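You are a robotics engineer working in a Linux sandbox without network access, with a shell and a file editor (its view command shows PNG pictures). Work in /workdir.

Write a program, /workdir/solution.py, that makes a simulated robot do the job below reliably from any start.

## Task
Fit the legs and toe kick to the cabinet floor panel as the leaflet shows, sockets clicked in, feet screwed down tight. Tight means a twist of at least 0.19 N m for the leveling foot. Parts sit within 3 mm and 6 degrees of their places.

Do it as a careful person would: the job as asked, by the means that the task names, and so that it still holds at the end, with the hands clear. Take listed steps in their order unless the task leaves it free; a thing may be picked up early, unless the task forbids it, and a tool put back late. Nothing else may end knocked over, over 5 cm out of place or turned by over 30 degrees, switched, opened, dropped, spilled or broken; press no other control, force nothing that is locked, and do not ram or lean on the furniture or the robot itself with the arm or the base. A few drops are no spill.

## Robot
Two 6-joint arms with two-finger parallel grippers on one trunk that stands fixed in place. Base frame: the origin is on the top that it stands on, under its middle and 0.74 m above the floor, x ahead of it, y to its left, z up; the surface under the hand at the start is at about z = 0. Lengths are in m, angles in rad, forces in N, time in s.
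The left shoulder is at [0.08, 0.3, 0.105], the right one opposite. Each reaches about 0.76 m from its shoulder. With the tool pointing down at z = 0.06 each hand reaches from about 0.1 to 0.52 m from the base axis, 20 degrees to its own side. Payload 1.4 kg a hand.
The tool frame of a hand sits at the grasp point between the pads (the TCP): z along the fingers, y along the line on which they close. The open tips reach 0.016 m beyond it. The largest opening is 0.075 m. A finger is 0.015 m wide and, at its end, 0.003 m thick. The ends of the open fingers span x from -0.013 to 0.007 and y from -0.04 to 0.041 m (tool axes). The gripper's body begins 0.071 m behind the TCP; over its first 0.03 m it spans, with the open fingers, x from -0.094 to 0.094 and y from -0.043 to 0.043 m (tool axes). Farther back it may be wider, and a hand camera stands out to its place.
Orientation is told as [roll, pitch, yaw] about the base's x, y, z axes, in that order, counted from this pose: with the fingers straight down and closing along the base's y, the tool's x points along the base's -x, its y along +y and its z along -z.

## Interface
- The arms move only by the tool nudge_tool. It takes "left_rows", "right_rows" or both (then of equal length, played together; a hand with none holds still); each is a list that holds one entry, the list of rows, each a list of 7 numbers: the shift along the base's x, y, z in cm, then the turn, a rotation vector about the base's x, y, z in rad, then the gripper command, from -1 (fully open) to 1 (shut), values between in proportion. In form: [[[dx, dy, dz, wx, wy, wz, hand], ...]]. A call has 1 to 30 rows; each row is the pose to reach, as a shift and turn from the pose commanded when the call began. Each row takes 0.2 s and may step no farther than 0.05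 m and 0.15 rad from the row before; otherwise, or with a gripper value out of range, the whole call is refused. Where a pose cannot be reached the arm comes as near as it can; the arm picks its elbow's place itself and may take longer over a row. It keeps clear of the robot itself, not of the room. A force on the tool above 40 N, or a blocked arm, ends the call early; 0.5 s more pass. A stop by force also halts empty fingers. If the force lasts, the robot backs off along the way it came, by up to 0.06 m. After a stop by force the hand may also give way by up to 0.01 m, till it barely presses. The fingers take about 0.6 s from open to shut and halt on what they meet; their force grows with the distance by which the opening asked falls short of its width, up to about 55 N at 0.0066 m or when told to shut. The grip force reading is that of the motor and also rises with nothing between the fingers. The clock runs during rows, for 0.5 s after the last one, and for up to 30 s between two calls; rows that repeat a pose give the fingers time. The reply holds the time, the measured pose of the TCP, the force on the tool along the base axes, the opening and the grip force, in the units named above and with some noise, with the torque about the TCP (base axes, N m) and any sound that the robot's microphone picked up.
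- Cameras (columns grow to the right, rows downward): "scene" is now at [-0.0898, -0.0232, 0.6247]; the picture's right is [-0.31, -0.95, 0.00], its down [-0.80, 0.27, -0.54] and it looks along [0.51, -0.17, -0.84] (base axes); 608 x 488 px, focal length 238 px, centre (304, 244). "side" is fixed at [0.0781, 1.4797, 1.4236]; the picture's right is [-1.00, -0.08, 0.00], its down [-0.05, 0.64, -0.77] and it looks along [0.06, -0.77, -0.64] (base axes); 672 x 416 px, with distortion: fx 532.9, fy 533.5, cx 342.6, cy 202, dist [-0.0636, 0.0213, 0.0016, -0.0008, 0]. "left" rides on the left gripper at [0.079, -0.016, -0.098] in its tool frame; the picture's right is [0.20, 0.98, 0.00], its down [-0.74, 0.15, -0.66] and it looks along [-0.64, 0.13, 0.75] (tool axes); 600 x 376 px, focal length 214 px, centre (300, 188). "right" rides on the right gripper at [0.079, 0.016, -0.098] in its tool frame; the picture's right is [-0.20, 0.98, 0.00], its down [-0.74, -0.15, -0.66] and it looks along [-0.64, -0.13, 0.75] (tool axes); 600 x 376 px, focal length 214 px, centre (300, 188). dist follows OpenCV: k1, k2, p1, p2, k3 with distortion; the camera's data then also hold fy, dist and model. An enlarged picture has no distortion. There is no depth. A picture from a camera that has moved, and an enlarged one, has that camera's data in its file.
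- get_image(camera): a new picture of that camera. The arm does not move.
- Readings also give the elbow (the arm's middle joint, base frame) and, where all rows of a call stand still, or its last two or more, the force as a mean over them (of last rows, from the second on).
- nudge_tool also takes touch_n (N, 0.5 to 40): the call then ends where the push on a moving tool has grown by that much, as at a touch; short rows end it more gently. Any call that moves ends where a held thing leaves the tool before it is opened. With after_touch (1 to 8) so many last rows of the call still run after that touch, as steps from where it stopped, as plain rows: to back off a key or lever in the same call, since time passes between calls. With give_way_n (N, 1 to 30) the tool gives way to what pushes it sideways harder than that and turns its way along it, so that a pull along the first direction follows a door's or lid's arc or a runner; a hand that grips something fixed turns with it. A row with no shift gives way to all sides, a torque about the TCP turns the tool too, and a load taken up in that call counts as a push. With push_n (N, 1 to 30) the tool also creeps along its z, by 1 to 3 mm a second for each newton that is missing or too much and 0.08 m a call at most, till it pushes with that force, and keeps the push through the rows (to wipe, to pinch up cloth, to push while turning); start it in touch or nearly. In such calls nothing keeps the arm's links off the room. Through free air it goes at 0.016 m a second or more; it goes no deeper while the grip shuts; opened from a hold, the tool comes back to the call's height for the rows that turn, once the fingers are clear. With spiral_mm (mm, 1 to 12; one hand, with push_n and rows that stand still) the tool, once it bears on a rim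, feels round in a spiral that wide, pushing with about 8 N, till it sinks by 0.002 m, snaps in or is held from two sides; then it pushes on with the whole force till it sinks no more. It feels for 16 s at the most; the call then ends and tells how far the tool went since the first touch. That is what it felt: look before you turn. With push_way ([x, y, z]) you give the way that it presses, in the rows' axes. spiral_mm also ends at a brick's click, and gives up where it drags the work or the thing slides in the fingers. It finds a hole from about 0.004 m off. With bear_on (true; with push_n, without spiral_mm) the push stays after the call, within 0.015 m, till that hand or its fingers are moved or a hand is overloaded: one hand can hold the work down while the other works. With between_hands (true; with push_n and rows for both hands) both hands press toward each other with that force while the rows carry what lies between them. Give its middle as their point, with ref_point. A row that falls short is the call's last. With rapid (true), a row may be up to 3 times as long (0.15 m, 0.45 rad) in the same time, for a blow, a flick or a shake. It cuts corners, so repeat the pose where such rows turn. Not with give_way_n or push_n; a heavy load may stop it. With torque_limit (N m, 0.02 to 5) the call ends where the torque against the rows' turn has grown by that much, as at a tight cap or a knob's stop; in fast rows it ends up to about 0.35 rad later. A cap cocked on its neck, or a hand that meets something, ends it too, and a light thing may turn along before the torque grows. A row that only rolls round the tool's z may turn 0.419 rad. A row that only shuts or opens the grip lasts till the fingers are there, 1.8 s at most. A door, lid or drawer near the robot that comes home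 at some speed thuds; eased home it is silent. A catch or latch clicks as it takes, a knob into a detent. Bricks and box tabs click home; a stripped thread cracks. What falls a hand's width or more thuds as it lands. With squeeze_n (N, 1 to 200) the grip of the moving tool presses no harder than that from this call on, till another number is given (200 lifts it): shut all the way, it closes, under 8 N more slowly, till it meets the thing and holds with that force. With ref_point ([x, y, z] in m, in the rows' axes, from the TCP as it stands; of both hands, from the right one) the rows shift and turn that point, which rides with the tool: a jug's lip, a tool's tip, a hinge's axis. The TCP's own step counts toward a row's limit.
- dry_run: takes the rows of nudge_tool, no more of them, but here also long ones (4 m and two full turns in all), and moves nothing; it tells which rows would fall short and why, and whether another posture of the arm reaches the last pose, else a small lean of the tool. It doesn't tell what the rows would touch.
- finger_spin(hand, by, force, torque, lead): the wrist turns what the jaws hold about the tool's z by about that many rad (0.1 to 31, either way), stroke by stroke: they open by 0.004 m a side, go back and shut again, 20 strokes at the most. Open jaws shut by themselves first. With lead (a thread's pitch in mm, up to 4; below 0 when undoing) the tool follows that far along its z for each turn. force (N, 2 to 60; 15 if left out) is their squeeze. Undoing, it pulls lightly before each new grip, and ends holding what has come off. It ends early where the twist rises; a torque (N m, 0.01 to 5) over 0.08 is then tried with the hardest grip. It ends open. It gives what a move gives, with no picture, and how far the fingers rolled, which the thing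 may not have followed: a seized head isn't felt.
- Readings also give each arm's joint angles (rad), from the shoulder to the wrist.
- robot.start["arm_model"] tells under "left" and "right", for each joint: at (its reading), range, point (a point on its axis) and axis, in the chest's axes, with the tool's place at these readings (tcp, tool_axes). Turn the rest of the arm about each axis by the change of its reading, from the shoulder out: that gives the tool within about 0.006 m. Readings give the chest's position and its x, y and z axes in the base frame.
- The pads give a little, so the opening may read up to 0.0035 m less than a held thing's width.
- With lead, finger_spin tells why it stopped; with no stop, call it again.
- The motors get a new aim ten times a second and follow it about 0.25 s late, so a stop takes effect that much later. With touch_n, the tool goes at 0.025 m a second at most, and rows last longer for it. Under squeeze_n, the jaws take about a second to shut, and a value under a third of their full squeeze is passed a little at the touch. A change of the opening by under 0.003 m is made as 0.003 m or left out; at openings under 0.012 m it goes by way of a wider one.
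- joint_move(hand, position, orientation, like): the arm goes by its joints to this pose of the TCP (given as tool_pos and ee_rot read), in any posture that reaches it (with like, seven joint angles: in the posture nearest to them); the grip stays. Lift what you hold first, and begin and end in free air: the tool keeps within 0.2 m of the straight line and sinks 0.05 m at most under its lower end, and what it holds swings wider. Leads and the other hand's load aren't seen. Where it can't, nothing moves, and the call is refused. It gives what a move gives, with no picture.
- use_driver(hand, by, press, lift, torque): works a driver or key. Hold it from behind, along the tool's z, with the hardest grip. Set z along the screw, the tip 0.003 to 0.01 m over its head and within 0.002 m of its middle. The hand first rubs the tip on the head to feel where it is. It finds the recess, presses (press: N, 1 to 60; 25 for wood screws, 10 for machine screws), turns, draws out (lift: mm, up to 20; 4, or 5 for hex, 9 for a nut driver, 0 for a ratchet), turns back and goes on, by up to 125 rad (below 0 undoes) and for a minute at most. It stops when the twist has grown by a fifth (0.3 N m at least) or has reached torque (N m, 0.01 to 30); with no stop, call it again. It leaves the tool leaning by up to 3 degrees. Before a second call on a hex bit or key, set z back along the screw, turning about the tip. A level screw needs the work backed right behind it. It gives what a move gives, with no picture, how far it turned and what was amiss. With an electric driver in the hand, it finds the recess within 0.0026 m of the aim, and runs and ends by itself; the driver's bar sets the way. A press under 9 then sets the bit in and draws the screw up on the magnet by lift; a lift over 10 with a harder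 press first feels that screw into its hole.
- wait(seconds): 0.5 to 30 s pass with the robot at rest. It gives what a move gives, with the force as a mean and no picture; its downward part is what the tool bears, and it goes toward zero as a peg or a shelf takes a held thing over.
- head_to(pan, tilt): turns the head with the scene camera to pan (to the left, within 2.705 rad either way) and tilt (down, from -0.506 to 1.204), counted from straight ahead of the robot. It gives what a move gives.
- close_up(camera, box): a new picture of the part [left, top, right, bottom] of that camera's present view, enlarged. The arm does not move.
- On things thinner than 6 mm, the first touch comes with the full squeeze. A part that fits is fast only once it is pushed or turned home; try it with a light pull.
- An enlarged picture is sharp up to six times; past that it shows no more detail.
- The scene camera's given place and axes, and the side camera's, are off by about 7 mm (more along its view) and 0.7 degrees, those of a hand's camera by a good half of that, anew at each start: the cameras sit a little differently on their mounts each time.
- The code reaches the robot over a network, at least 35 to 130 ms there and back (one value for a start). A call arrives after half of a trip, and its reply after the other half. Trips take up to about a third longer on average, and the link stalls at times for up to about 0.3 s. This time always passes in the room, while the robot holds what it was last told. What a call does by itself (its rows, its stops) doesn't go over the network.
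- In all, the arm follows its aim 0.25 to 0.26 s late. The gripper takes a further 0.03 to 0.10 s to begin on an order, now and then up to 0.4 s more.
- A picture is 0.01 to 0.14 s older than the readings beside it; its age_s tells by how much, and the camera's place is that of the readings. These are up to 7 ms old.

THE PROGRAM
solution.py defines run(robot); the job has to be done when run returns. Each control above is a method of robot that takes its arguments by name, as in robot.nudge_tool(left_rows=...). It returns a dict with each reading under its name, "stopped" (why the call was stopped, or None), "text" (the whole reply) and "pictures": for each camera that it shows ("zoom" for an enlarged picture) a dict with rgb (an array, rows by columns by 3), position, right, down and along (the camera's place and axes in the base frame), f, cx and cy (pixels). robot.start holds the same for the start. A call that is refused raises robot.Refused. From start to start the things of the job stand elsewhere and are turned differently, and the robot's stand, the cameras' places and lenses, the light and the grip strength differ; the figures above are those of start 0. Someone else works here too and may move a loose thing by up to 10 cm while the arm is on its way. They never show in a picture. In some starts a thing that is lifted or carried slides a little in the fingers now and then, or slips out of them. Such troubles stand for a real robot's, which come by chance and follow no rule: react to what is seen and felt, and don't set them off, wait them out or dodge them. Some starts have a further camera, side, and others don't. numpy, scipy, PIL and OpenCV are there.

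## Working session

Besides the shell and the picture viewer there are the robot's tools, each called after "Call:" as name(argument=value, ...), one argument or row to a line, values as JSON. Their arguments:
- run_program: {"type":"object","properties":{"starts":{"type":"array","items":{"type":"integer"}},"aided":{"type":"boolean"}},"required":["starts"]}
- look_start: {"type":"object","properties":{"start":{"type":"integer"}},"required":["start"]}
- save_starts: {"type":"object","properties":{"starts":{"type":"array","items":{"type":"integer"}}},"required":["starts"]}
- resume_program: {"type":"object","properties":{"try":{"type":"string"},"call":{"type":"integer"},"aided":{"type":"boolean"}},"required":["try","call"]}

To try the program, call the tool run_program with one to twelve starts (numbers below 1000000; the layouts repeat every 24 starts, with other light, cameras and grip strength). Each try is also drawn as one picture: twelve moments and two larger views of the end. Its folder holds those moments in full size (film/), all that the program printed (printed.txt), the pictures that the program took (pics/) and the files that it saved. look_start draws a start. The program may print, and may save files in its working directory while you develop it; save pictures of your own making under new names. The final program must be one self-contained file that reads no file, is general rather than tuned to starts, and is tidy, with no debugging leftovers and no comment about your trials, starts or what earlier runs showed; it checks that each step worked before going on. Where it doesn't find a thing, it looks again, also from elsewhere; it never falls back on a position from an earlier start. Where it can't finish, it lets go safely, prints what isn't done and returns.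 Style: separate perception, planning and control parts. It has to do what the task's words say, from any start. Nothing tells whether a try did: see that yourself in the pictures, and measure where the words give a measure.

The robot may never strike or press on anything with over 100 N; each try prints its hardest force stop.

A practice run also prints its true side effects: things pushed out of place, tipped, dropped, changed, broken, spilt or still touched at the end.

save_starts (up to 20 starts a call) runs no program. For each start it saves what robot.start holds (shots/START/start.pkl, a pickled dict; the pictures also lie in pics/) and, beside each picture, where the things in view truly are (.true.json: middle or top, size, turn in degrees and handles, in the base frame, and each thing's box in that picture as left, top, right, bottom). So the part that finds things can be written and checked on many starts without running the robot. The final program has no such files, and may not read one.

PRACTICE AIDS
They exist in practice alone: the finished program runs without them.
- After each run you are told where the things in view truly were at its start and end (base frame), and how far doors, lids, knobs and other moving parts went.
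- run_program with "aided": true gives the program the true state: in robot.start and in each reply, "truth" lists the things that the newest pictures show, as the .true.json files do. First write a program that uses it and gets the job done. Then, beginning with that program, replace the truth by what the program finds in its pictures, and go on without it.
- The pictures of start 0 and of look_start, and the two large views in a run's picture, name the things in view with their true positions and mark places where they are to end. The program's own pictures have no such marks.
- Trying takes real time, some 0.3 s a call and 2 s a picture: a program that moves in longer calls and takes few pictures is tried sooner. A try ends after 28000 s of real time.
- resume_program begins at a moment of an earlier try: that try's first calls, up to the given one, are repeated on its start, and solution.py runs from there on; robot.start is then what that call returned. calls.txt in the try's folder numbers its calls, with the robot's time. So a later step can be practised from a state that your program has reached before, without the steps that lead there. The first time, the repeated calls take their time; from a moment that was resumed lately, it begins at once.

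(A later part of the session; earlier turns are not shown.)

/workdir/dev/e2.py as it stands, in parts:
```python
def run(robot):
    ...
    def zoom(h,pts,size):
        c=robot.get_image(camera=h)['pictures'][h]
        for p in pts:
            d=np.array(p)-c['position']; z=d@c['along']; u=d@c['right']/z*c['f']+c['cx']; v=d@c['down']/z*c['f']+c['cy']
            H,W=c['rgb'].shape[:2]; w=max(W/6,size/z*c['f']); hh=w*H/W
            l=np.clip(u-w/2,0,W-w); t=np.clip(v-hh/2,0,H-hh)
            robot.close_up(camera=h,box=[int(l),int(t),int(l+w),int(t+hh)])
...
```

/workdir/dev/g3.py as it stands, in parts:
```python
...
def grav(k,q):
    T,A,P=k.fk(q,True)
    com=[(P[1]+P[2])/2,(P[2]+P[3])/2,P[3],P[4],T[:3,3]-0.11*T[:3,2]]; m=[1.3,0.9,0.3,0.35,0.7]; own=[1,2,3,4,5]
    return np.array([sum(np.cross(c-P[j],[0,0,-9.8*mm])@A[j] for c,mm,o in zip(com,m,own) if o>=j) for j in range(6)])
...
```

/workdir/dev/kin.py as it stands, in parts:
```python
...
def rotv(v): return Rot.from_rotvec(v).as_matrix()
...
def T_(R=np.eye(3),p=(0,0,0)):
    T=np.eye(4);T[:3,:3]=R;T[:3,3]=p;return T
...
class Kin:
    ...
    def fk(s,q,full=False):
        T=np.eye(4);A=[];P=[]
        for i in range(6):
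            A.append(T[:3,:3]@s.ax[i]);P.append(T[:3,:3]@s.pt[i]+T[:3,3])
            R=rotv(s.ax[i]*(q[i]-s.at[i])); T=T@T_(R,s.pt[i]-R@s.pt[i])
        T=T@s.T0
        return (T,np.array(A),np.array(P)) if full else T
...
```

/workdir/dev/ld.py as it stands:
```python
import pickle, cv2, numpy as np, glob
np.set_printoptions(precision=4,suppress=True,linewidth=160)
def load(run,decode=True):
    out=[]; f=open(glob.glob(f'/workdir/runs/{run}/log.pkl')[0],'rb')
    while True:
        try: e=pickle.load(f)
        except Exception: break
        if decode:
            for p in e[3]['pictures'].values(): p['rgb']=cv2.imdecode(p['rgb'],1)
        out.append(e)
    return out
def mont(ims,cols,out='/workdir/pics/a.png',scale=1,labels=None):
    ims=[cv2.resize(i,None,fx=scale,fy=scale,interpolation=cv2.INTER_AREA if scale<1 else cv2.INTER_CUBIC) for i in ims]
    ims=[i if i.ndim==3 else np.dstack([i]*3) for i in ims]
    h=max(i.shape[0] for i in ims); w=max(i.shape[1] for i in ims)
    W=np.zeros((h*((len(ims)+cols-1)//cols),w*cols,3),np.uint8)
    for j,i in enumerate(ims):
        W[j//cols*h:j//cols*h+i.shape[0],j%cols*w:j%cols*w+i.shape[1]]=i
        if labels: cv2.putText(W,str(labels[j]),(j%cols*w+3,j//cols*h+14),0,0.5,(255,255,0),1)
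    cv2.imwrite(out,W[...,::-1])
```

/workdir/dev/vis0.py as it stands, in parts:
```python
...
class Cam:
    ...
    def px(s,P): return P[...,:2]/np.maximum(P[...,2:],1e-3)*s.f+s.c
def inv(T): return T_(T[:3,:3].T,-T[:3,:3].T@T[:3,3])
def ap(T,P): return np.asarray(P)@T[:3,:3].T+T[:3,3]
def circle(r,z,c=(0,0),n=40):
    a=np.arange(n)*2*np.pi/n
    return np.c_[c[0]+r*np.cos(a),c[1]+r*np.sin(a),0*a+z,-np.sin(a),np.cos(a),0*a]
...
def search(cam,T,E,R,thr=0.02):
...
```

View /workdir/pics/a.png

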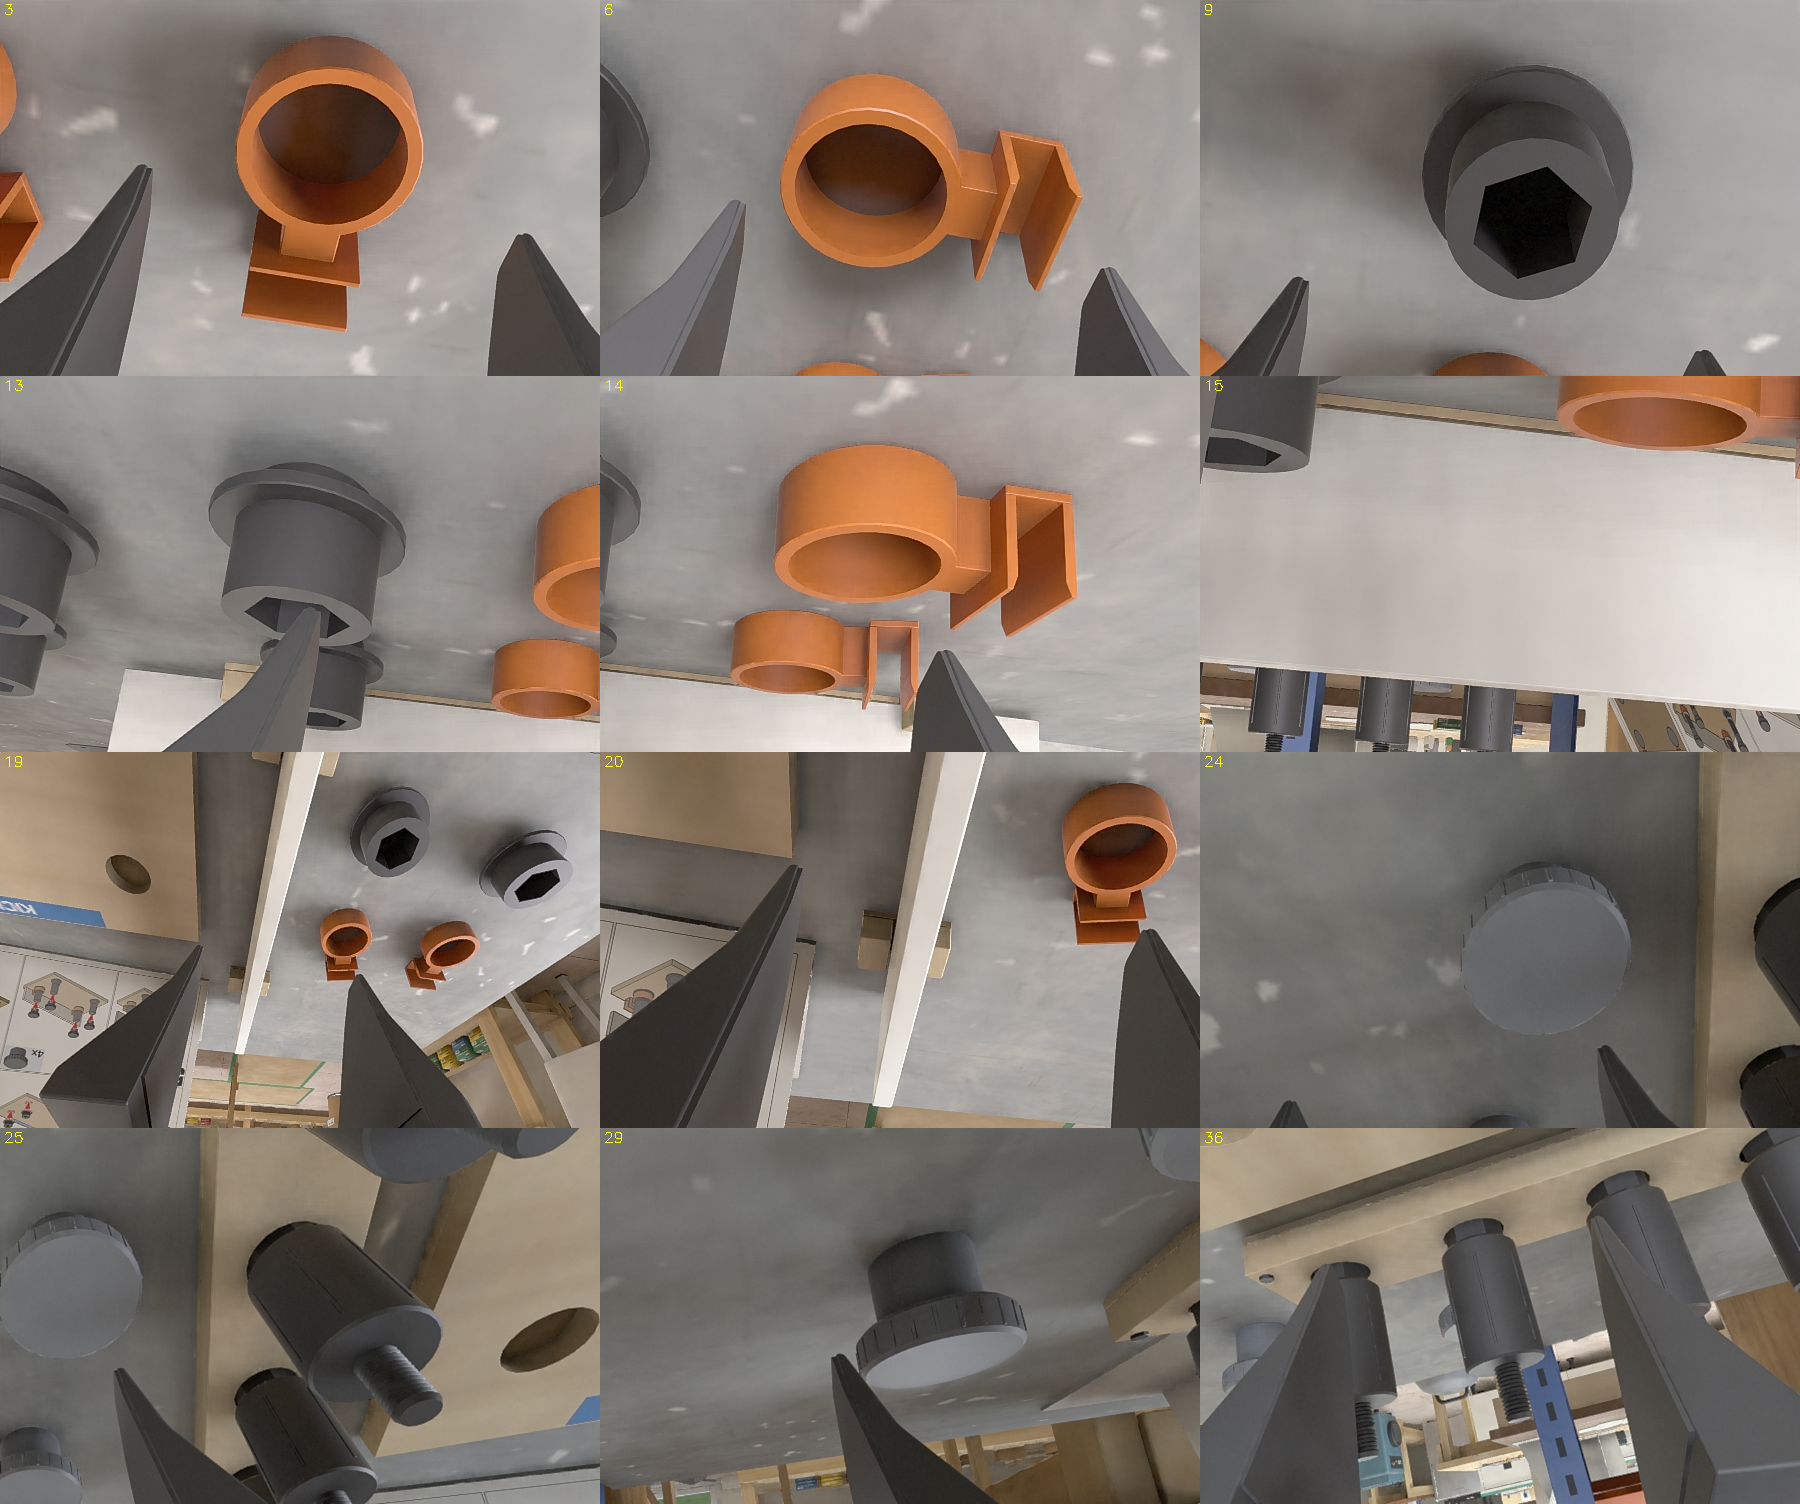

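View /workdir/pics/b.png

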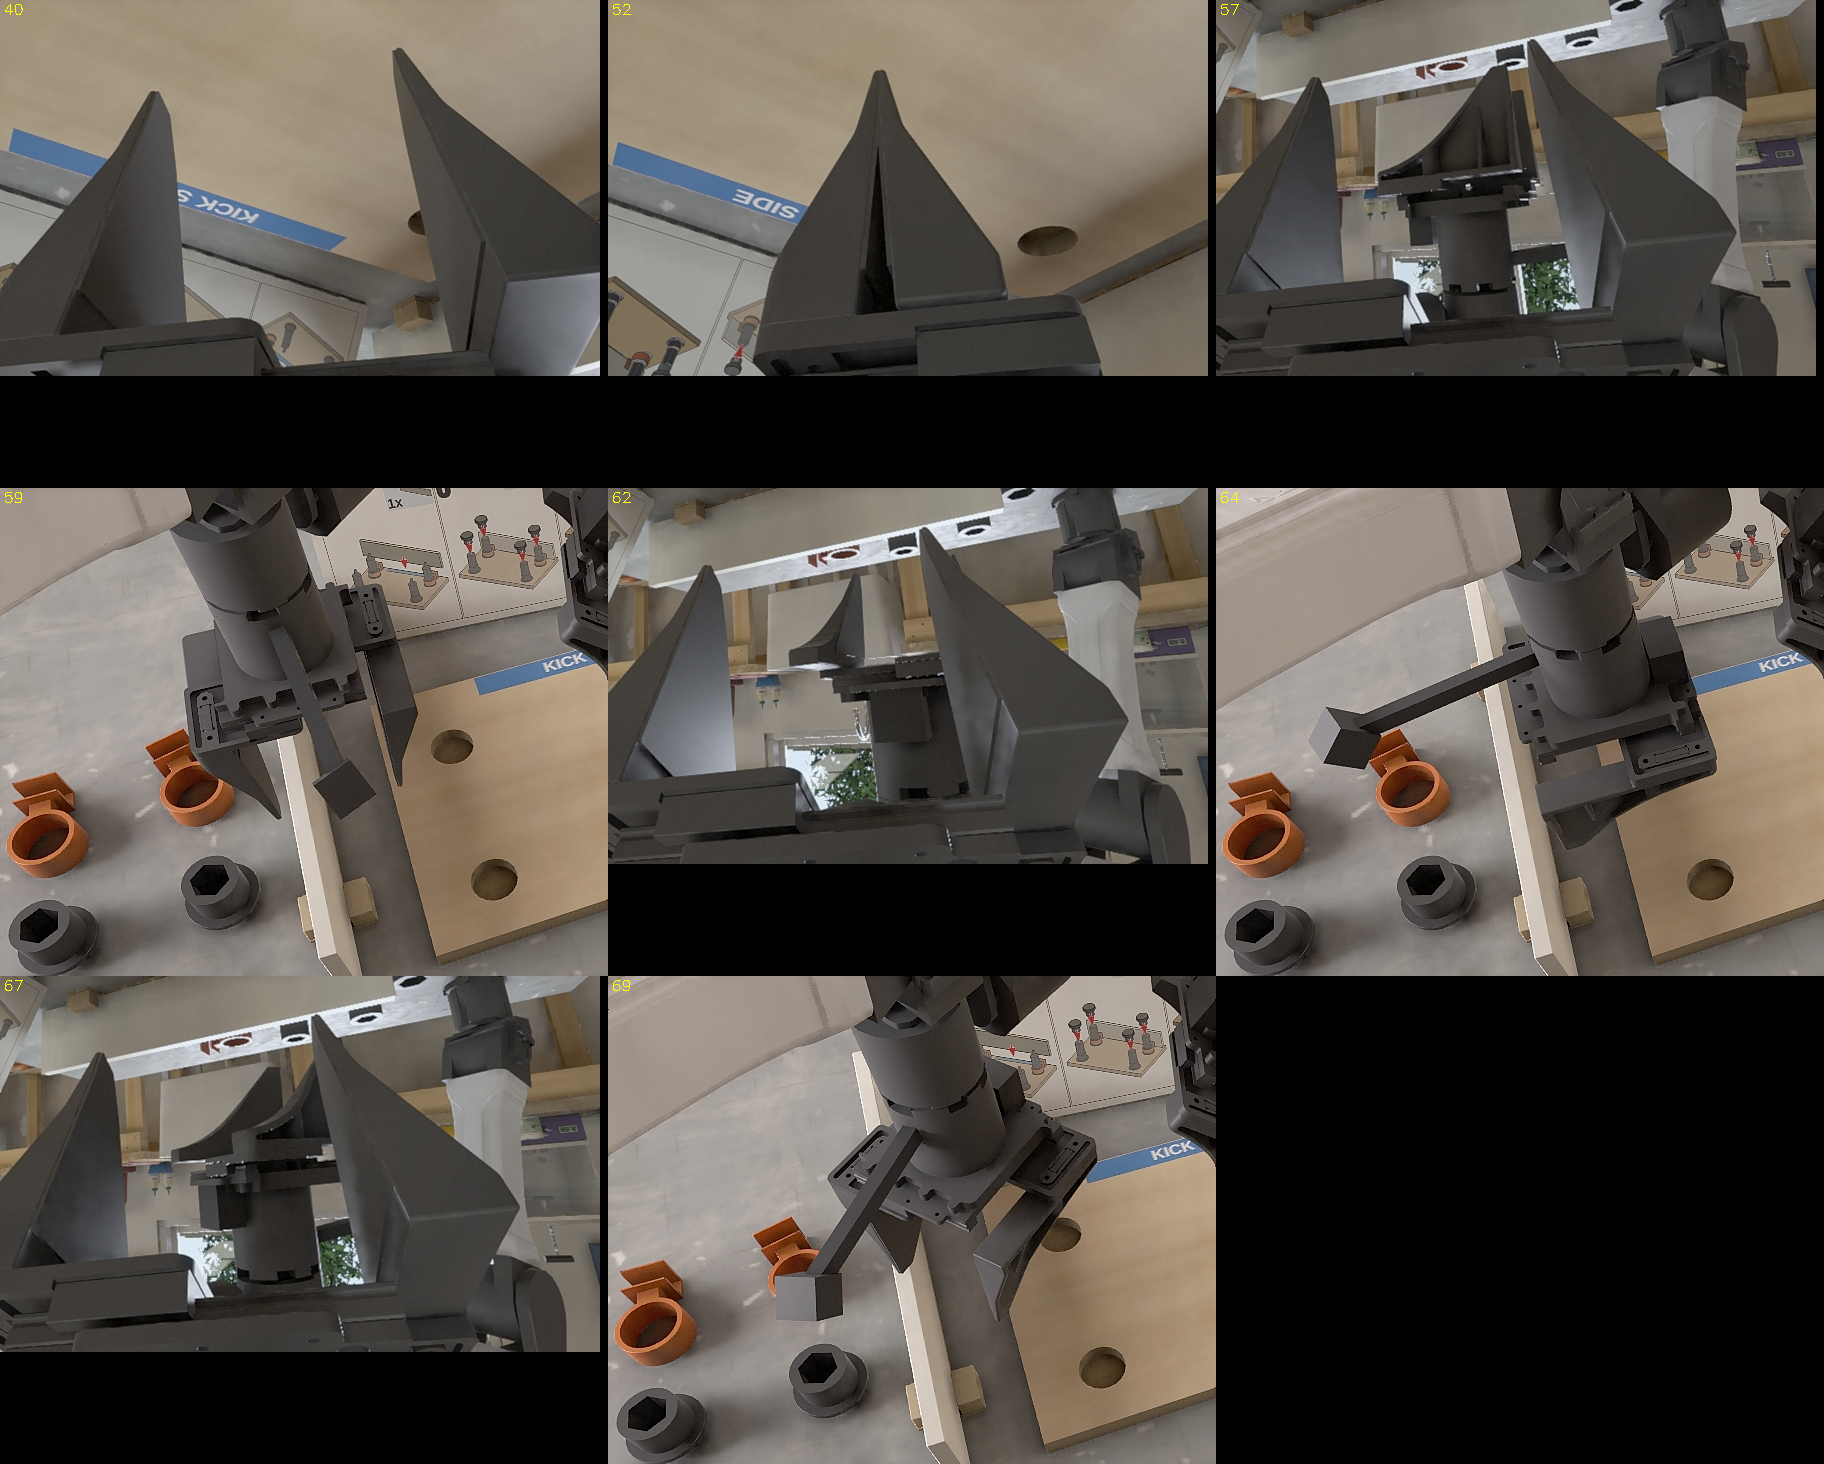

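```bash
cd /workdir; mkdir -p src
cat > src/10_geometry.py <<'E'
"""Fit sockets, clips, posts, toe kick and feet to a cabinet floor panel, in the leaflet's order.

Perception fits edge models of the parts to the hand cameras' pictures and feeds one Kalman filter
that holds the parts' poses and each arm's calibration.  Planning picks grips, hand-overs and paths.
Control moves the arms and makes each joint by sight and feel.
"""
import itertools

import cv2
import numpy as np
from scipy.spatial import ConvexHull
from scipy.spatial.transform import Rotation

MM = 0.001
DEG = np.pi / 180
X, Y, Z = np.eye(3)
TOOL_DOWN = np.diag([-1.0, 1.0, -1.0])
HANDS = ("left", "right")
MAX_OPENING = 0.075


class Setback(Exception):
    """A step did not work this time and may be tried again."""


# ======================================================================================
# Geometry
# ======================================================================================

def rot(vector):
    vector = np.asarray(vector, float)
    return cv2.Rodrigues(vector)[0] if vector.ndim == 1 else Rotation.from_rotvec(vector).as_matrix()


def rotvec(matrix):
    return Rotation.from_matrix(matrix).as_rotvec()


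def pose(rotation=np.eye(3), position=(0, 0, 0)):
    """A 4 x 4 transform, or a stack of them."""
    rotation, position = np.asarray(rotation, float), np.asarray(position, float)
    out = np.zeros(np.broadcast_shapes(rotation.shape[:-2], position.shape[:-1]) + (4, 4))
    out[..., :3, :3], out[..., :3, 3], out[..., 3, 3] = rotation, position, 1
    return out


def shift(x=0.0, y=0.0, z=0.0):
    return pose(position=(x, y, z))


def spin(angle):
    return pose(rot(np.multiply.outer(angle, Z)))


def inverse(frame):
    back = np.swapaxes(frame[..., :3, :3], -1, -2)
    return pose(back, -(back @ frame[..., :3, 3:])[..., 0])


def apply(frame, points):
    return np.asarray(points, float) @ np.swapaxes(frame[..., :3, :3], -1, -2) + frame[..., None, :3, 3]


def nudged(frame, step):
    """The frame shifted by step[:3] and turned about its own origin by step[3:], in its parent's axes."""
    return pose(rot(step[..., 3:]) @ frame[:3, :3], frame[:3, 3] + step[..., :3])


def difference(to, start):
    """The step for which nudged(start, step) is the frame 'to'."""
    turn = rotvec(to[..., :3, :3] @ np.swapaxes(start[..., :3, :3], -1, -2))
    return np.concatenate([to[..., :3, 3] - start[..., :3, 3], turn], axis=-1)


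def length(vectors):
    return np.linalg.norm(vectors, axis=-1)


def wrapped(angle, period=2 * np.pi):
    return (angle + period / 2) % period - period / 2


def heading(frame):
    return np.arctan2(frame[1, 0], frame[0, 0])


def lean(frame):
    return np.arccos(np.clip(frame[2, 2], -1, 1))


def nearest_rotation(matrix):
    u, _, vt = np.linalg.svd(matrix)
    return u @ vt


def variances(*sigmas):
    return np.diag(np.hstack(sigmas) ** 2)


def ring(radius, z, count=32, centre=(0, 0)):
    angle = np.arange(count) * 2 * np.pi / count
    return np.c_[centre[0] + radius * np.cos(angle), centre[1] + radius * np.sin(angle), np.full(count, z)]


def circle_edge(radius, z, count=32, centre=(0, 0)):
    """Edge samples, each a point and its tangent."""
    unit = ring(1.0, 0.0, count)
    return np.c_[ring(radius, z, count, centre), np.cross(Z, unit)]


def line_edge(start, end, spacing=4 * MM):
    start, run = np.asarray(start, float), np.subtract(end, start)
    count = max(2, int(round(length(run) / spacing)))
    along = (np.arange(count) + 0.5) / count
    return np.c_[start + along[:, None] * run, np.tile(run / length(run), (count, 1))]


def loop_edge(corners, spacing=4 * MM):
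    return np.vstack([line_edge(corners[i - 1], corners[i], spacing) for i in range(len(corners))])


def rectangle(x0, x1, y0, y1, z):
    return np.array([(x0, y0, z), (x1, y0, z), (x1, y1, z), (x0, y1, z)])


class Solid:
    """A convex body, for telling what hides what."""

    def __init__(self, corners):
        self.corners = np.asarray(corners, float)
        self.planes = np.unique(np.round(ConvexHull(self.corners).equations, 6), axis=0)

    def hides(self, eye, points, margin):
        """Which of the sight lines from the eye to the points pass through the body, grown by the margin."""
        normals = self.planes[:, :3]
        outside = normals @ eye + self.planes[:, 3] - margin
        rate = (points - eye) @ normals.T
        crossing = -outside / np.where(np.abs(rate) < 1e-12, 1e-12, rate)
        enter = np.where(rate < 0, crossing, 0).max(axis=1)
        leave = np.where(rate >= 0, crossing, 1).min(axis=1)
        return np.maximum(enter, 0) < np.minimum(leave, 1)


class Cylinder(Solid):
    def __init__(self, radius, low, high):
        super().__init__(np.vstack([ring(radius, low, 24), ring(radius, high, 24)]))
        self.radius, self.low, self.high = radius, low, high

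    def distance(self, points):
        side = np.hypot(points[..., 0], points[..., 1]) - self.radius
        end = np.maximum(self.low - points[..., 2], points[..., 2] - self.high)
        return np.hypot(np.maximum(side, 0), np.maximum(end, 0)) + np.minimum(np.maximum(side, end), 0)

    def outline(self, eye):
        """The two straight edges of the side, as seen from the eye."""
        spread = np.arccos(min(1.0, self.radius / max(np.hypot(eye[0], eye[1]), 1e-6)))
        angles = np.arctan2(eye[1], eye[0]) + np.array([-spread, spread])
        feet = self.radius * np.c_[np.cos(angles), np.sin(angles)]
        return np.vstack([line_edge((*foot, self.low), (*foot, self.high), 3 * MM) for foot in feet])

    def skin(self):
        heights = np.linspace(self.low, self.high, 2 + int((self.high - self.low) / 0.02))
        return np.vstack([ring(self.radius, z, 10) for z in heights])


class Box(Solid):
    def __init__(self, x0, x1, y0, y1, z0, z1):
        super().__init__(np.vstack([rectangle(x0, x1, y0, y1, z0), rectangle(x0, x1, y0, y1, z1)]))
        self.low, self.high = np.array([x0, y0, z0]), np.array([x1, y1, z1])

    def distance(self, points):
        beyond = np.maximum(self.low - points, points - self.high)
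        return length(np.maximum(beyond, 0)) + np.minimum(beyond.max(axis=-1), 0)

    def edges(self, spacing=4 * MM):
        uprights = [line_edge(a, b, spacing) for a, b in zip(self.corners[:4], self.corners[4:])]
        return np.vstack([loop_edge(self.corners[:4], spacing), loop_edge(self.corners[4:], spacing)] + uprights)

    def skin(self):
        return np.vstack([self.corners, self.edges(0.015)[:, :3]])


class Shape:
    """A part's solids and the edges that show in a picture, in the part's own frame."""

    def __init__(self, solids, edges, outlined=()):
        self.solids, self.edges, self.outlined = solids, np.vstack(edges), outlined
        self.corners = np.vstack([solid.corners for solid in solids])
        self.middle = (self.corners.min(axis=0) + self.corners.max(axis=0)) / 2
        self.radius = length(self.corners - self.middle).max()

    def hides(self, eye, points, margin):
        hidden = np.zeros(len(points), bool)
        for solid in self.solids:
            hidden |= solid.hides(eye, points, margin)
        return hidden

    def edges_from(self, eye):
        edges = np.vstack([self.edges] + [cylinder.outline(eye) for cylinder in self.outlined])
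        return edges[~self.hides(eye, edges[:, :3], -0.1 * MM)]

    def distance(self, points):
        return np.min([solid.distance(points) for solid in self.solids], axis=0)

    def skin(self):
        return np.vstack([solid.skin() for solid in self.solids])
E
cd dev; cat > g4.py <<'E'
import sys; from ld import *
exec(open('../src/10_geometry.py').read())
from vis0 import Cam, search, ap
from scipy.optimize import least_squares
L={e[0]:e for e in load('006_start1')}
def socket(d):
    rs,z1,z2,rb,rh=d; c=[Cylinder(rs,0,z1),Cylinder(.027,z1,z2),Cylinder(rb,z2,.038)]
    return c,c,[circle_edge(rs,0,60),circle_edge(.027,z1,60),circle_edge(.027,z2,60),circle_edge(rb,z2,60),circle_edge(rb,.038,60),loop_edge(ring(rh,.038,6)@rot([0,0,0]).T,1)]+[np.vstack([np.c_[np.linspace(a,b,8)[1:-1],np.tile((b-a)/length(b-a),(6,1))] for a,b in zip(ring(rh,.038,6),np.roll(ring(rh,.038,6),1,0))])]
def lin(a,b,n=8):
    a,b=np.array(a,float),np.array(b,float); return np.c_[np.linspace(a,b,n+2)[1:-1],np.tile((b-a)/length(b-a),(n,1))]
def clip(d):
    ri,h,bw,bh,y0,y1,y2,y3,w,fl=d; c=Cylinder(.0245,0,h); H=.03
    so=[c,Box(-bw,bw,.02,y0,0,bh),Box(-w,w,y0,y1,0,H-.003),Box(-w,w,y2,y3,0,H-.003),Box(-w,w,y0,y3,0,fl)]
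    E=[circle_edge(.0245,0,60),circle_edge(.0245,h,60),circle_edge(ri,h,60),lin((-w,y0,H),(w,y0,H)),lin((-w,y3,H),(w,y3,H)),lin((-w,y2,fl),(w,y2,fl)),lin((-bw,y0,bh),(bw,y0,bh))]
    for s in(-1,1):
        E+=[lin((s*w,y,fl),(s*w,y,H-.004)) for y in(y0,y1,y2,y3)]+[lin((s*w,y0,0),(s*w,y3,0)),lin((s*w,y1,fl),(s*w,y2,fl)),lin((s*bw,.025,bh),(s*bw,y0,bh),4)]
    return so,[c],E
def foot(d):
    rh,z1,rt,z2=d; c=[Cylinder(rh,0,z1),Cylinder(.027,z1,z2)]
    return c,c,[circle_edge(rh,0,60),circle_edge(.027,z1,60),circle_edge(rt,.04,60)]
def post(d):
    z1,z2,rs,rh,zr=d; c=[Cylinder(.018,z1,z2),Cylinder(rs,z2,.105)]
    return c+[Cylinder(rh*.87,0,z1)],c,[circle_edge(.018,z1,60),circle_edge(.018,z2,60),circle_edge(rs,.105,30)]+[lin((*p[:2],zr),(*p[:2],z1),6) for p in ring(rh,0,6)]
def run(fn,d0,obs):
    d0=np.array(d0); cams=[]; T0=[]
    for n,W,uv in obs:
        cam=Cam(L[n][3]['pictures']['zoom']); T=inverse(cam.T)@W
        top=ap(T,uv[0]); ray=np.r_[(np.array(uv[1])-cam.c)/cam.f,1]; T[:3,3]+=ray/length(ray)*length(top)-top
        cams.append(cam); T0.append(T)
    x=np.zeros(6*len(obs)+len(d0))
    def edges(x,i,eye):
        so,ol,E=fn(d0+x[-len(d0):]); o=[]
        for c in ol:
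            sp=np.arccos(min(1,c.radius/np.hypot(*eye[:2])))
            for a in np.arctan2(eye[1],eye[0])+np.array([-sp,sp]): o.append(lin((c.radius*np.cos(a),c.radius*np.sin(a),c.low),(c.radius*np.cos(a),c.radius*np.sin(a),c.high),8))
        return so,np.vstack(E+o)
    for R in(12,9,7,5,4,3,2,2):
        D=[]
        for i,cam in enumerate(cams):
            T=nudged(T0[i],x[6*i:6*i+6]); eye=inverse(T)[:3,3]; so,E=edges(x,i,eye)
            u,n,off,ok=search(cam,T,E,R,0.008); o=off[np.arange(len(u)),np.abs(off).argmin(1)]
            vis=~np.any([s.hides(eye,E[:,:3],-1e-4) for s in so],0); D.append((u,n,o,ok&vis&(o<100),eye,vis))
        sd=1e-5 if R>8 else 2e-3
        def res(x):
            r=[(((cam.px(ap(nudged(T0[i],x[6*i:6*i+6]),edges(x,i,D[i][4])[1][:,:3]))-D[i][0])*D[i][1]).sum(1)-D[i][2])[D[i][3]]/(R/4) for i,cam in enumerate(cams)]
            return np.r_[np.concatenate(r),x[:-len(d0)]/np.tile([.01]*3+[.04]*3,len(cams)),x[-len(d0):]/sd]
        r=least_squares(res,x,loss='cauchy',x_scale=1e-3,max_nfev=8,diff_step=None); x=r.x
    print(fn.__name__,np.round((d0+x[-len(d0):])*1e3,2),'med',np.median(abs(r.fun))/2,[np.round(np.degrees(rotvec(c.T[:3,:3]@rot(x[6*i+3:6*i+6])@c.T[:3,:3].T)),1) for i,c in enumerate(cams)])
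    for i,cam in enumerate(cams):
        im=(255*(cam.rgb/255.)**.7).astype(np.uint8)
        for p in D[i][0][D[i][5]]: cv2.circle(im,tuple(int(round(a)) for a in p),1,(0,255,0),-1)
        c=D[i][0].mean(0).astype(int); l=np.clip(c[0]-190,0,220); ims.append(im[:,l:l+380])
ims=[]
W=lambda x,y,z,yaw: shift(x,y,z)@spin(yaw*DEG)
run(socket,[.017,.010,.014,.020,.015],[(9,W(.289,.273,0,-31+0),((0,0,.038),(331,219))),(13,W(.289,.273,0,-31),((0,0,.038),(298,240)))])
run(clip,[.0205,.022,.008,.02,.0335,.036,.049,.0515,.015,.002],[(3,W(.392,.279,0,-89),((0,0,.022),(330,153))),(6,W(.392,.279,0,-89),((0,0,.022),(271,187))),(14,W(.392,.279,0,-89),((0,0,.022),(266,187)))])
run(foot,[.016,.028,.026,.039],[(24,W(.264,-.51,0,0),((0,0,.04),(346,208))),(29,W(.378,-.549,0,0),((0,0,.04),(344,234)))])
run(post,[.022,.08,.006,.0145,.015],[(25,W(.28,-.425,.004,-90),((0,0,.106),(418,280))),(36,W(.28,-.425,.004,-90),((0,0,.106),(316,288)))])
mont(ims,5,scale=0.9)
E
time python3 g4.py
```

```text
socket [16.39  9.74 13.78 20.19 14.24] med 0.23358390966723003 [array([ 0.6,  0.1, -0.7]), array([0.9, 0.8, 5.7])]
clip [20.68 22.16  8.29 21.84 33.54 36.48 50.1  52.97 16.    2.91] med 0.15230249271905957 [array([ 0.8,  0.2, -0.1]), array([ 1.2, -0.4, -0.2]), array([ 1.1,  0.9, -0. ])]
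foot [17.67 28.02 25.5  46.7 ] med 0.29612620624884745 [array([ -1.3, -17.4,   0.3]), array([1. , 2.4, 0.2])]
post [ 9.67 77.02  5.71 14.5  15.  ] med 0.476873319419627 [array([ 6.9, -2.6,  5.9]), array([7.9, 4.2, 2.4])]
real	0m24.023s
user	0m27.712s
sys	0m0.427s
```

View /workdir/pics/a.png

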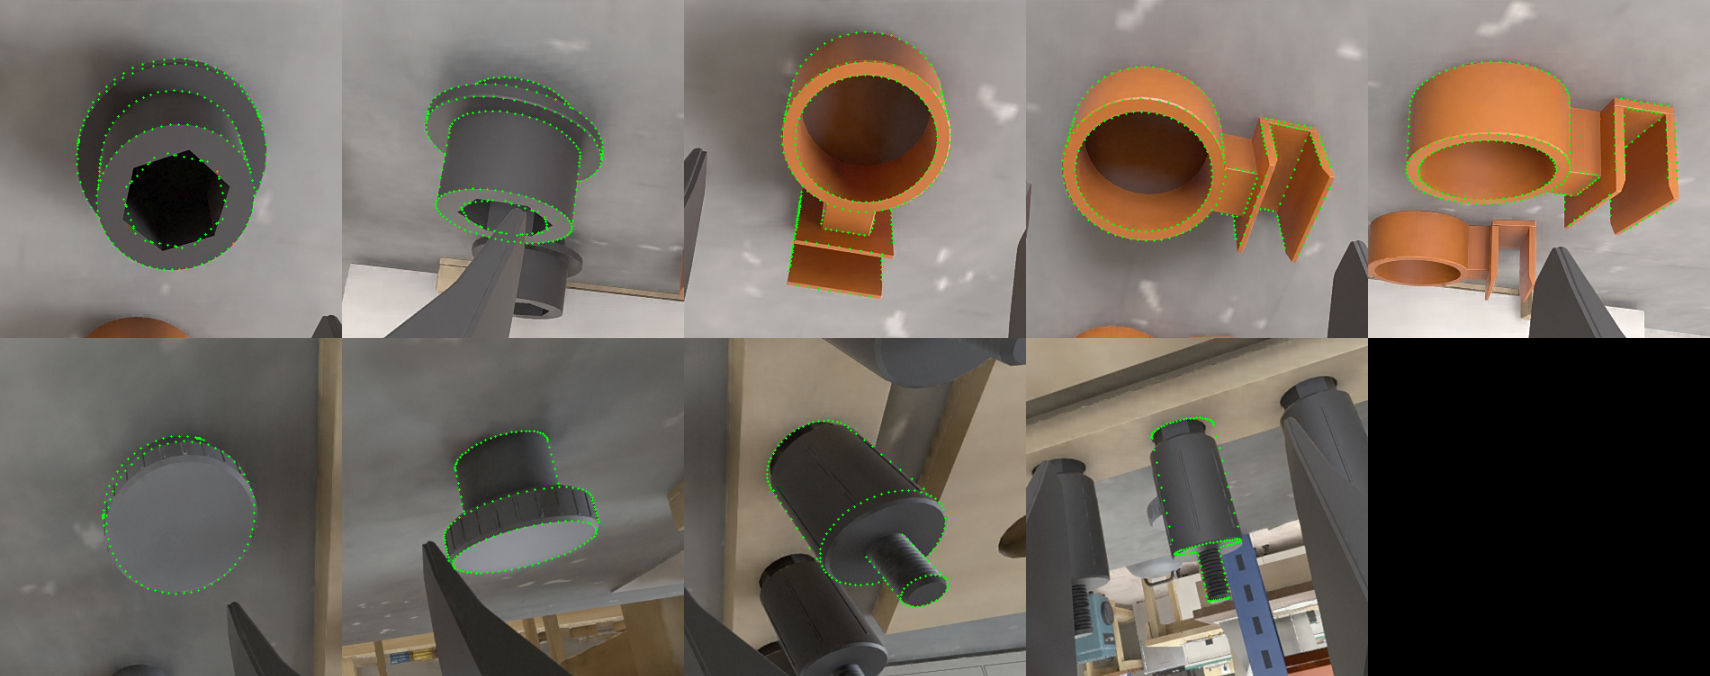

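```bash
cd /workdir/dev; cat > cal1.py <<'E'
from vis0 import *; import pickle
exec(open('g3.py').read().split('for run in')[0].split('from scipy')[1].split('\n',1)[1])
PAR={'right':np.r_[np.radians([.4,.8,-.6,-3.6,.5,3.2]),.0004,-.0035,-.0093,np.radians([-.1,.2,.2]),np.radians([0,.04,.01,.07,.29,.36]),-.0136,-.0021,-.0048,np.radians([-.3,-1.8,-.1])],
'left':np.r_[np.radians([-.3,.1,.1,.8,-.9,-.6]),-.0048,-.0003,.0013,np.radians([-.2,-.2,0]),np.radians([0,.06,.03,.4,.15,.02]),.0047,.0003,-.0052,np.radians([.1,-1.2,-.1])]}
def truecam(L,n):
    h=L[n][2]['camera']; m=n
    while L[m][1]!='nudge_tool': m-=1
    cam=Cam(list(L[n][3]['pictures'].values())[0]); k=Kin(L[0][3]['arm_model'][h]); q=np.array(L[m][3][h+'_joint angles'])[J]; x=PAR[h]
    Tt=T_(rotv(x[21:24]),x[18:21])@k.fk(q+x[:6]+x[12:18]*grav(k,q)); cam.M=inv(k.fk(q))@cam.T@T_(rotv(x[9:12]),x[6:9]); cam.T=Tt@cam.M; cam.st=L[m][3]
    return cam
E
python3 - <<'E'
s=open('g4.py').read()
s=s.replace("cam=Cam(L[n][3]['pictures']['zoom']); T=inverse(cam.T)@W","cam=cal1.truecam(L,n); T=inverse(cam.T)@W").replace("from scipy.optimize","import cal1\nfrom scipy.optimize")
s=s.replace("T[:3,3]+=ray/length(ray)*length(top)-top","print(np.round(1e3*(ray/length(ray)*length(top)-top),1),end=' ');T[:3,3]+=ray/length(ray)*length(top)-top").replace("[.01]*3+[.04]*3","[.002]*3+[.003]*3").replace("W(.289,.273,0,-31+0)","W(.289,.273,0,-1)").replace("W(.289,.273,0,-31)","W(.289,.273,0,-1)")
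s=s.replace("c=[Cylinder(rh,0,z1),Cylinder(.027,z1,z2)]","c=[Cylinder(rh,0,z1),Cylinder(.027,z1,.0385)]").replace("[.016,.028,.026,.039]","[.0175,.028,.0255,.039]").replace("run(clip","#run(clip").replace("[.022,.08,.006,.0145,.015]","[.02,.08,.006,.0145,.012]").replace("(316,288)","(316,284)").replace("(12,9,7,5,4,3,2,2)","(9,7,5,4,3,2,2)").replace("mont(ims,5,scale=0.9)","mont(ims,3,scale=1.3)").replace("cv2.circle(im,tuple(int(round(a)) for a in p),1,(0,255,0),-1)","im[int(round(min(p[1],375))),int(round(p[0]))]=(0,255,0)")
open('g4.py','w').write(s)
E
time python3 g4.py
```

```text
[-0.3 -1.5 -0.4] [-2.2  1.5 -0.3] socket [16.35  9.75 13.77 20.18 14.35] med 0.15921163873368332 [array([-0.1,  0.1, -0. ]), array([-0.5,  0.4,  0.1])]
[ 0.3 -2.3 -0.8] [-0.5  2.6  0.6] foot [17.84 27.76 26.14 39.  ] med 0.2847863926214791 [array([-0.6, -2.2,  0. ]), array([-0. , -0.1, -0. ])]
[-0.  -1.  -0.1] [-0.7 -2.3  0.6] post [21.1  81.71  5.98 14.35 12.  ] med 0.3329391164016633 [array([ 0.2, -0.6,  0.4]), array([0.8, 0.1, 0.2])]
real	0m12.250s
user	0m12.041s
sys	0m0.230s
```

View /workdir/pics/a.png

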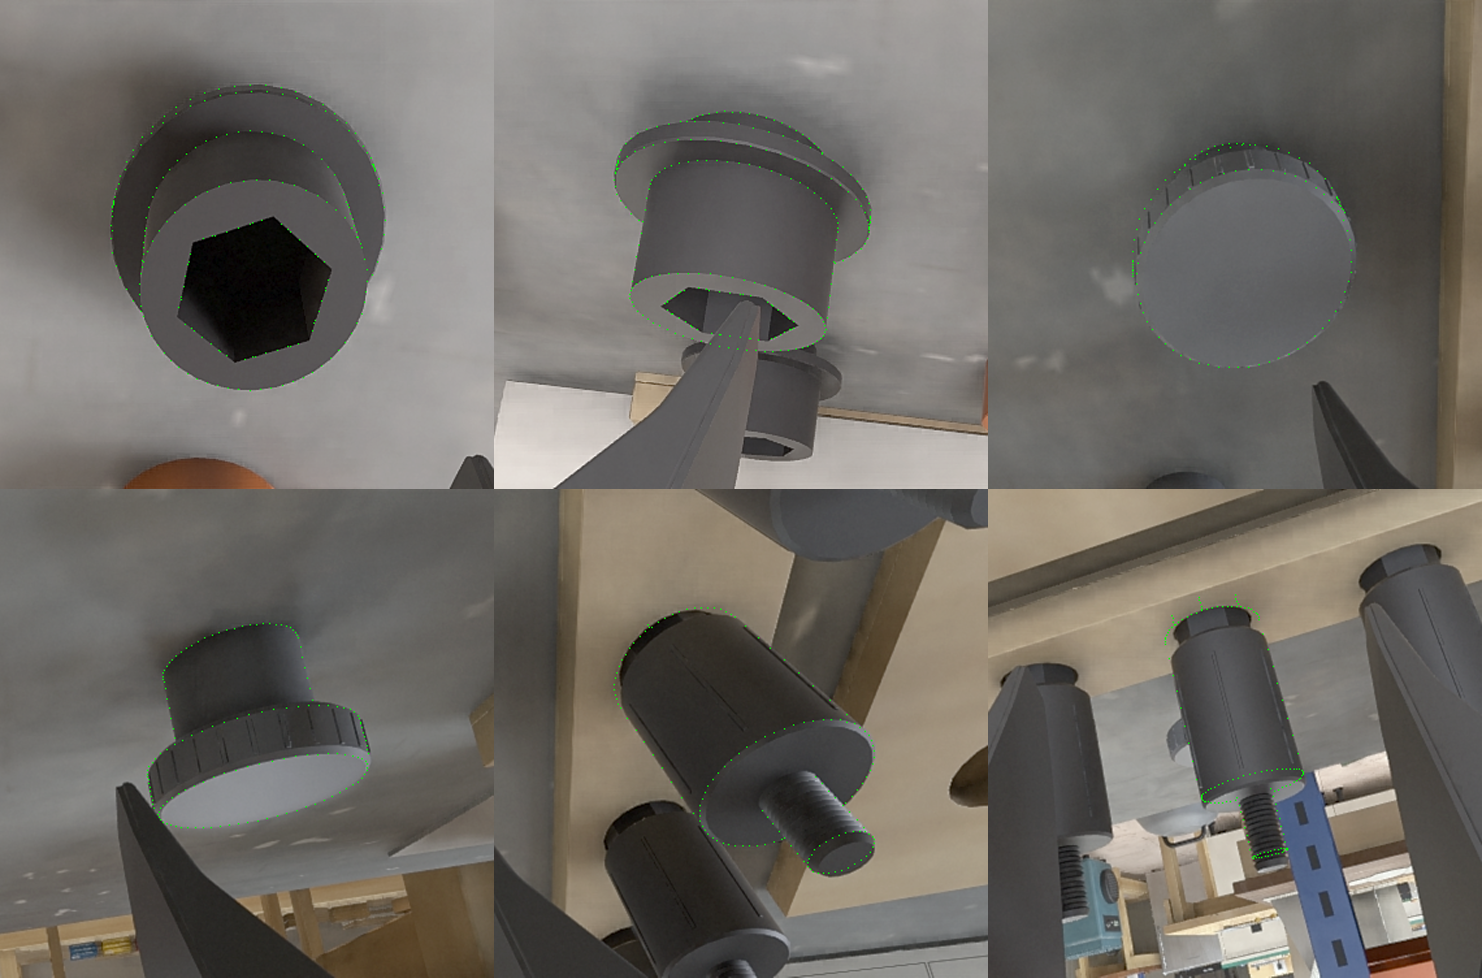

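```bash
cd /workdir/dev; sed -i 's/^run(socket/#run(socket/; s/^run(foot/#run(foot/; s/\[.02,.08,.006,.0145,.012\]/[.029,.0835,.006,.0139,.021]/; s/(316,284)/(316,287)/; s/(418,280)/(417,279)/; s/ring(rh,0,6)\]/ring(rh,0,12)[1::2]]/' g4.py; python3 g4.py; cp ../pics/a.png ../pics/b.png
cat > g5.py <<'E'
from ld import *; import cal1; from vis0 import *
L={e[0]:e for e in load('006_start1')}
ims=[]
for n in (40,43,46,49,52):
    c=cal1.truecam(L,n); print(n,c.st['right_width'],c.f,c.c)
for n in (39,45):
    c=cal1.truecam(L,n); im=cv2.resize((255*(c.rgb/255.)**.6).astype(np.uint8)[136:376,140:480],None,fx=2.5,fy=2.5,interpolation=cv2.INTER_CUBIC); ims.append(im)
    for u in range(140,480,20): cv2.putText(im,str(u),(int((u-140+.5)*2.5),10),0,.35,(255,255,0)); im[:14,int((u-140+.5)*2.5)]=255
    for v in range(140,376,20): cv2.putText(im,str(v),(0,int((v-136+.5)*2.5)),0,.35,(255,255,0)); im[int((v-136+.5)*2.5),:14]=255
b=cv2.imread('../pics/b.png')[...,::-1]
mont(ims+[b[:,:850]],2)
E
python3 g5.py
```

```text
[-0.2 -1.3  0. ] [-0.8 -1.1  0.3] post [25.94 81.79  5.97 14.45 21.  ] med 0.226958858011505 [array([ 0.4, -0.6, -0.5]), array([ 0.7, -0.3,  0.1])]
40 0.0751 458.4 [278.1 124.3]
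43 0.056 458.4 [278.1 124.3]
46 0.038 458.4 [278.1 124.3]
49 0.0191 458.4 [278.1 124.3]
52 0.0 458.4 [278.1 124.3]
```

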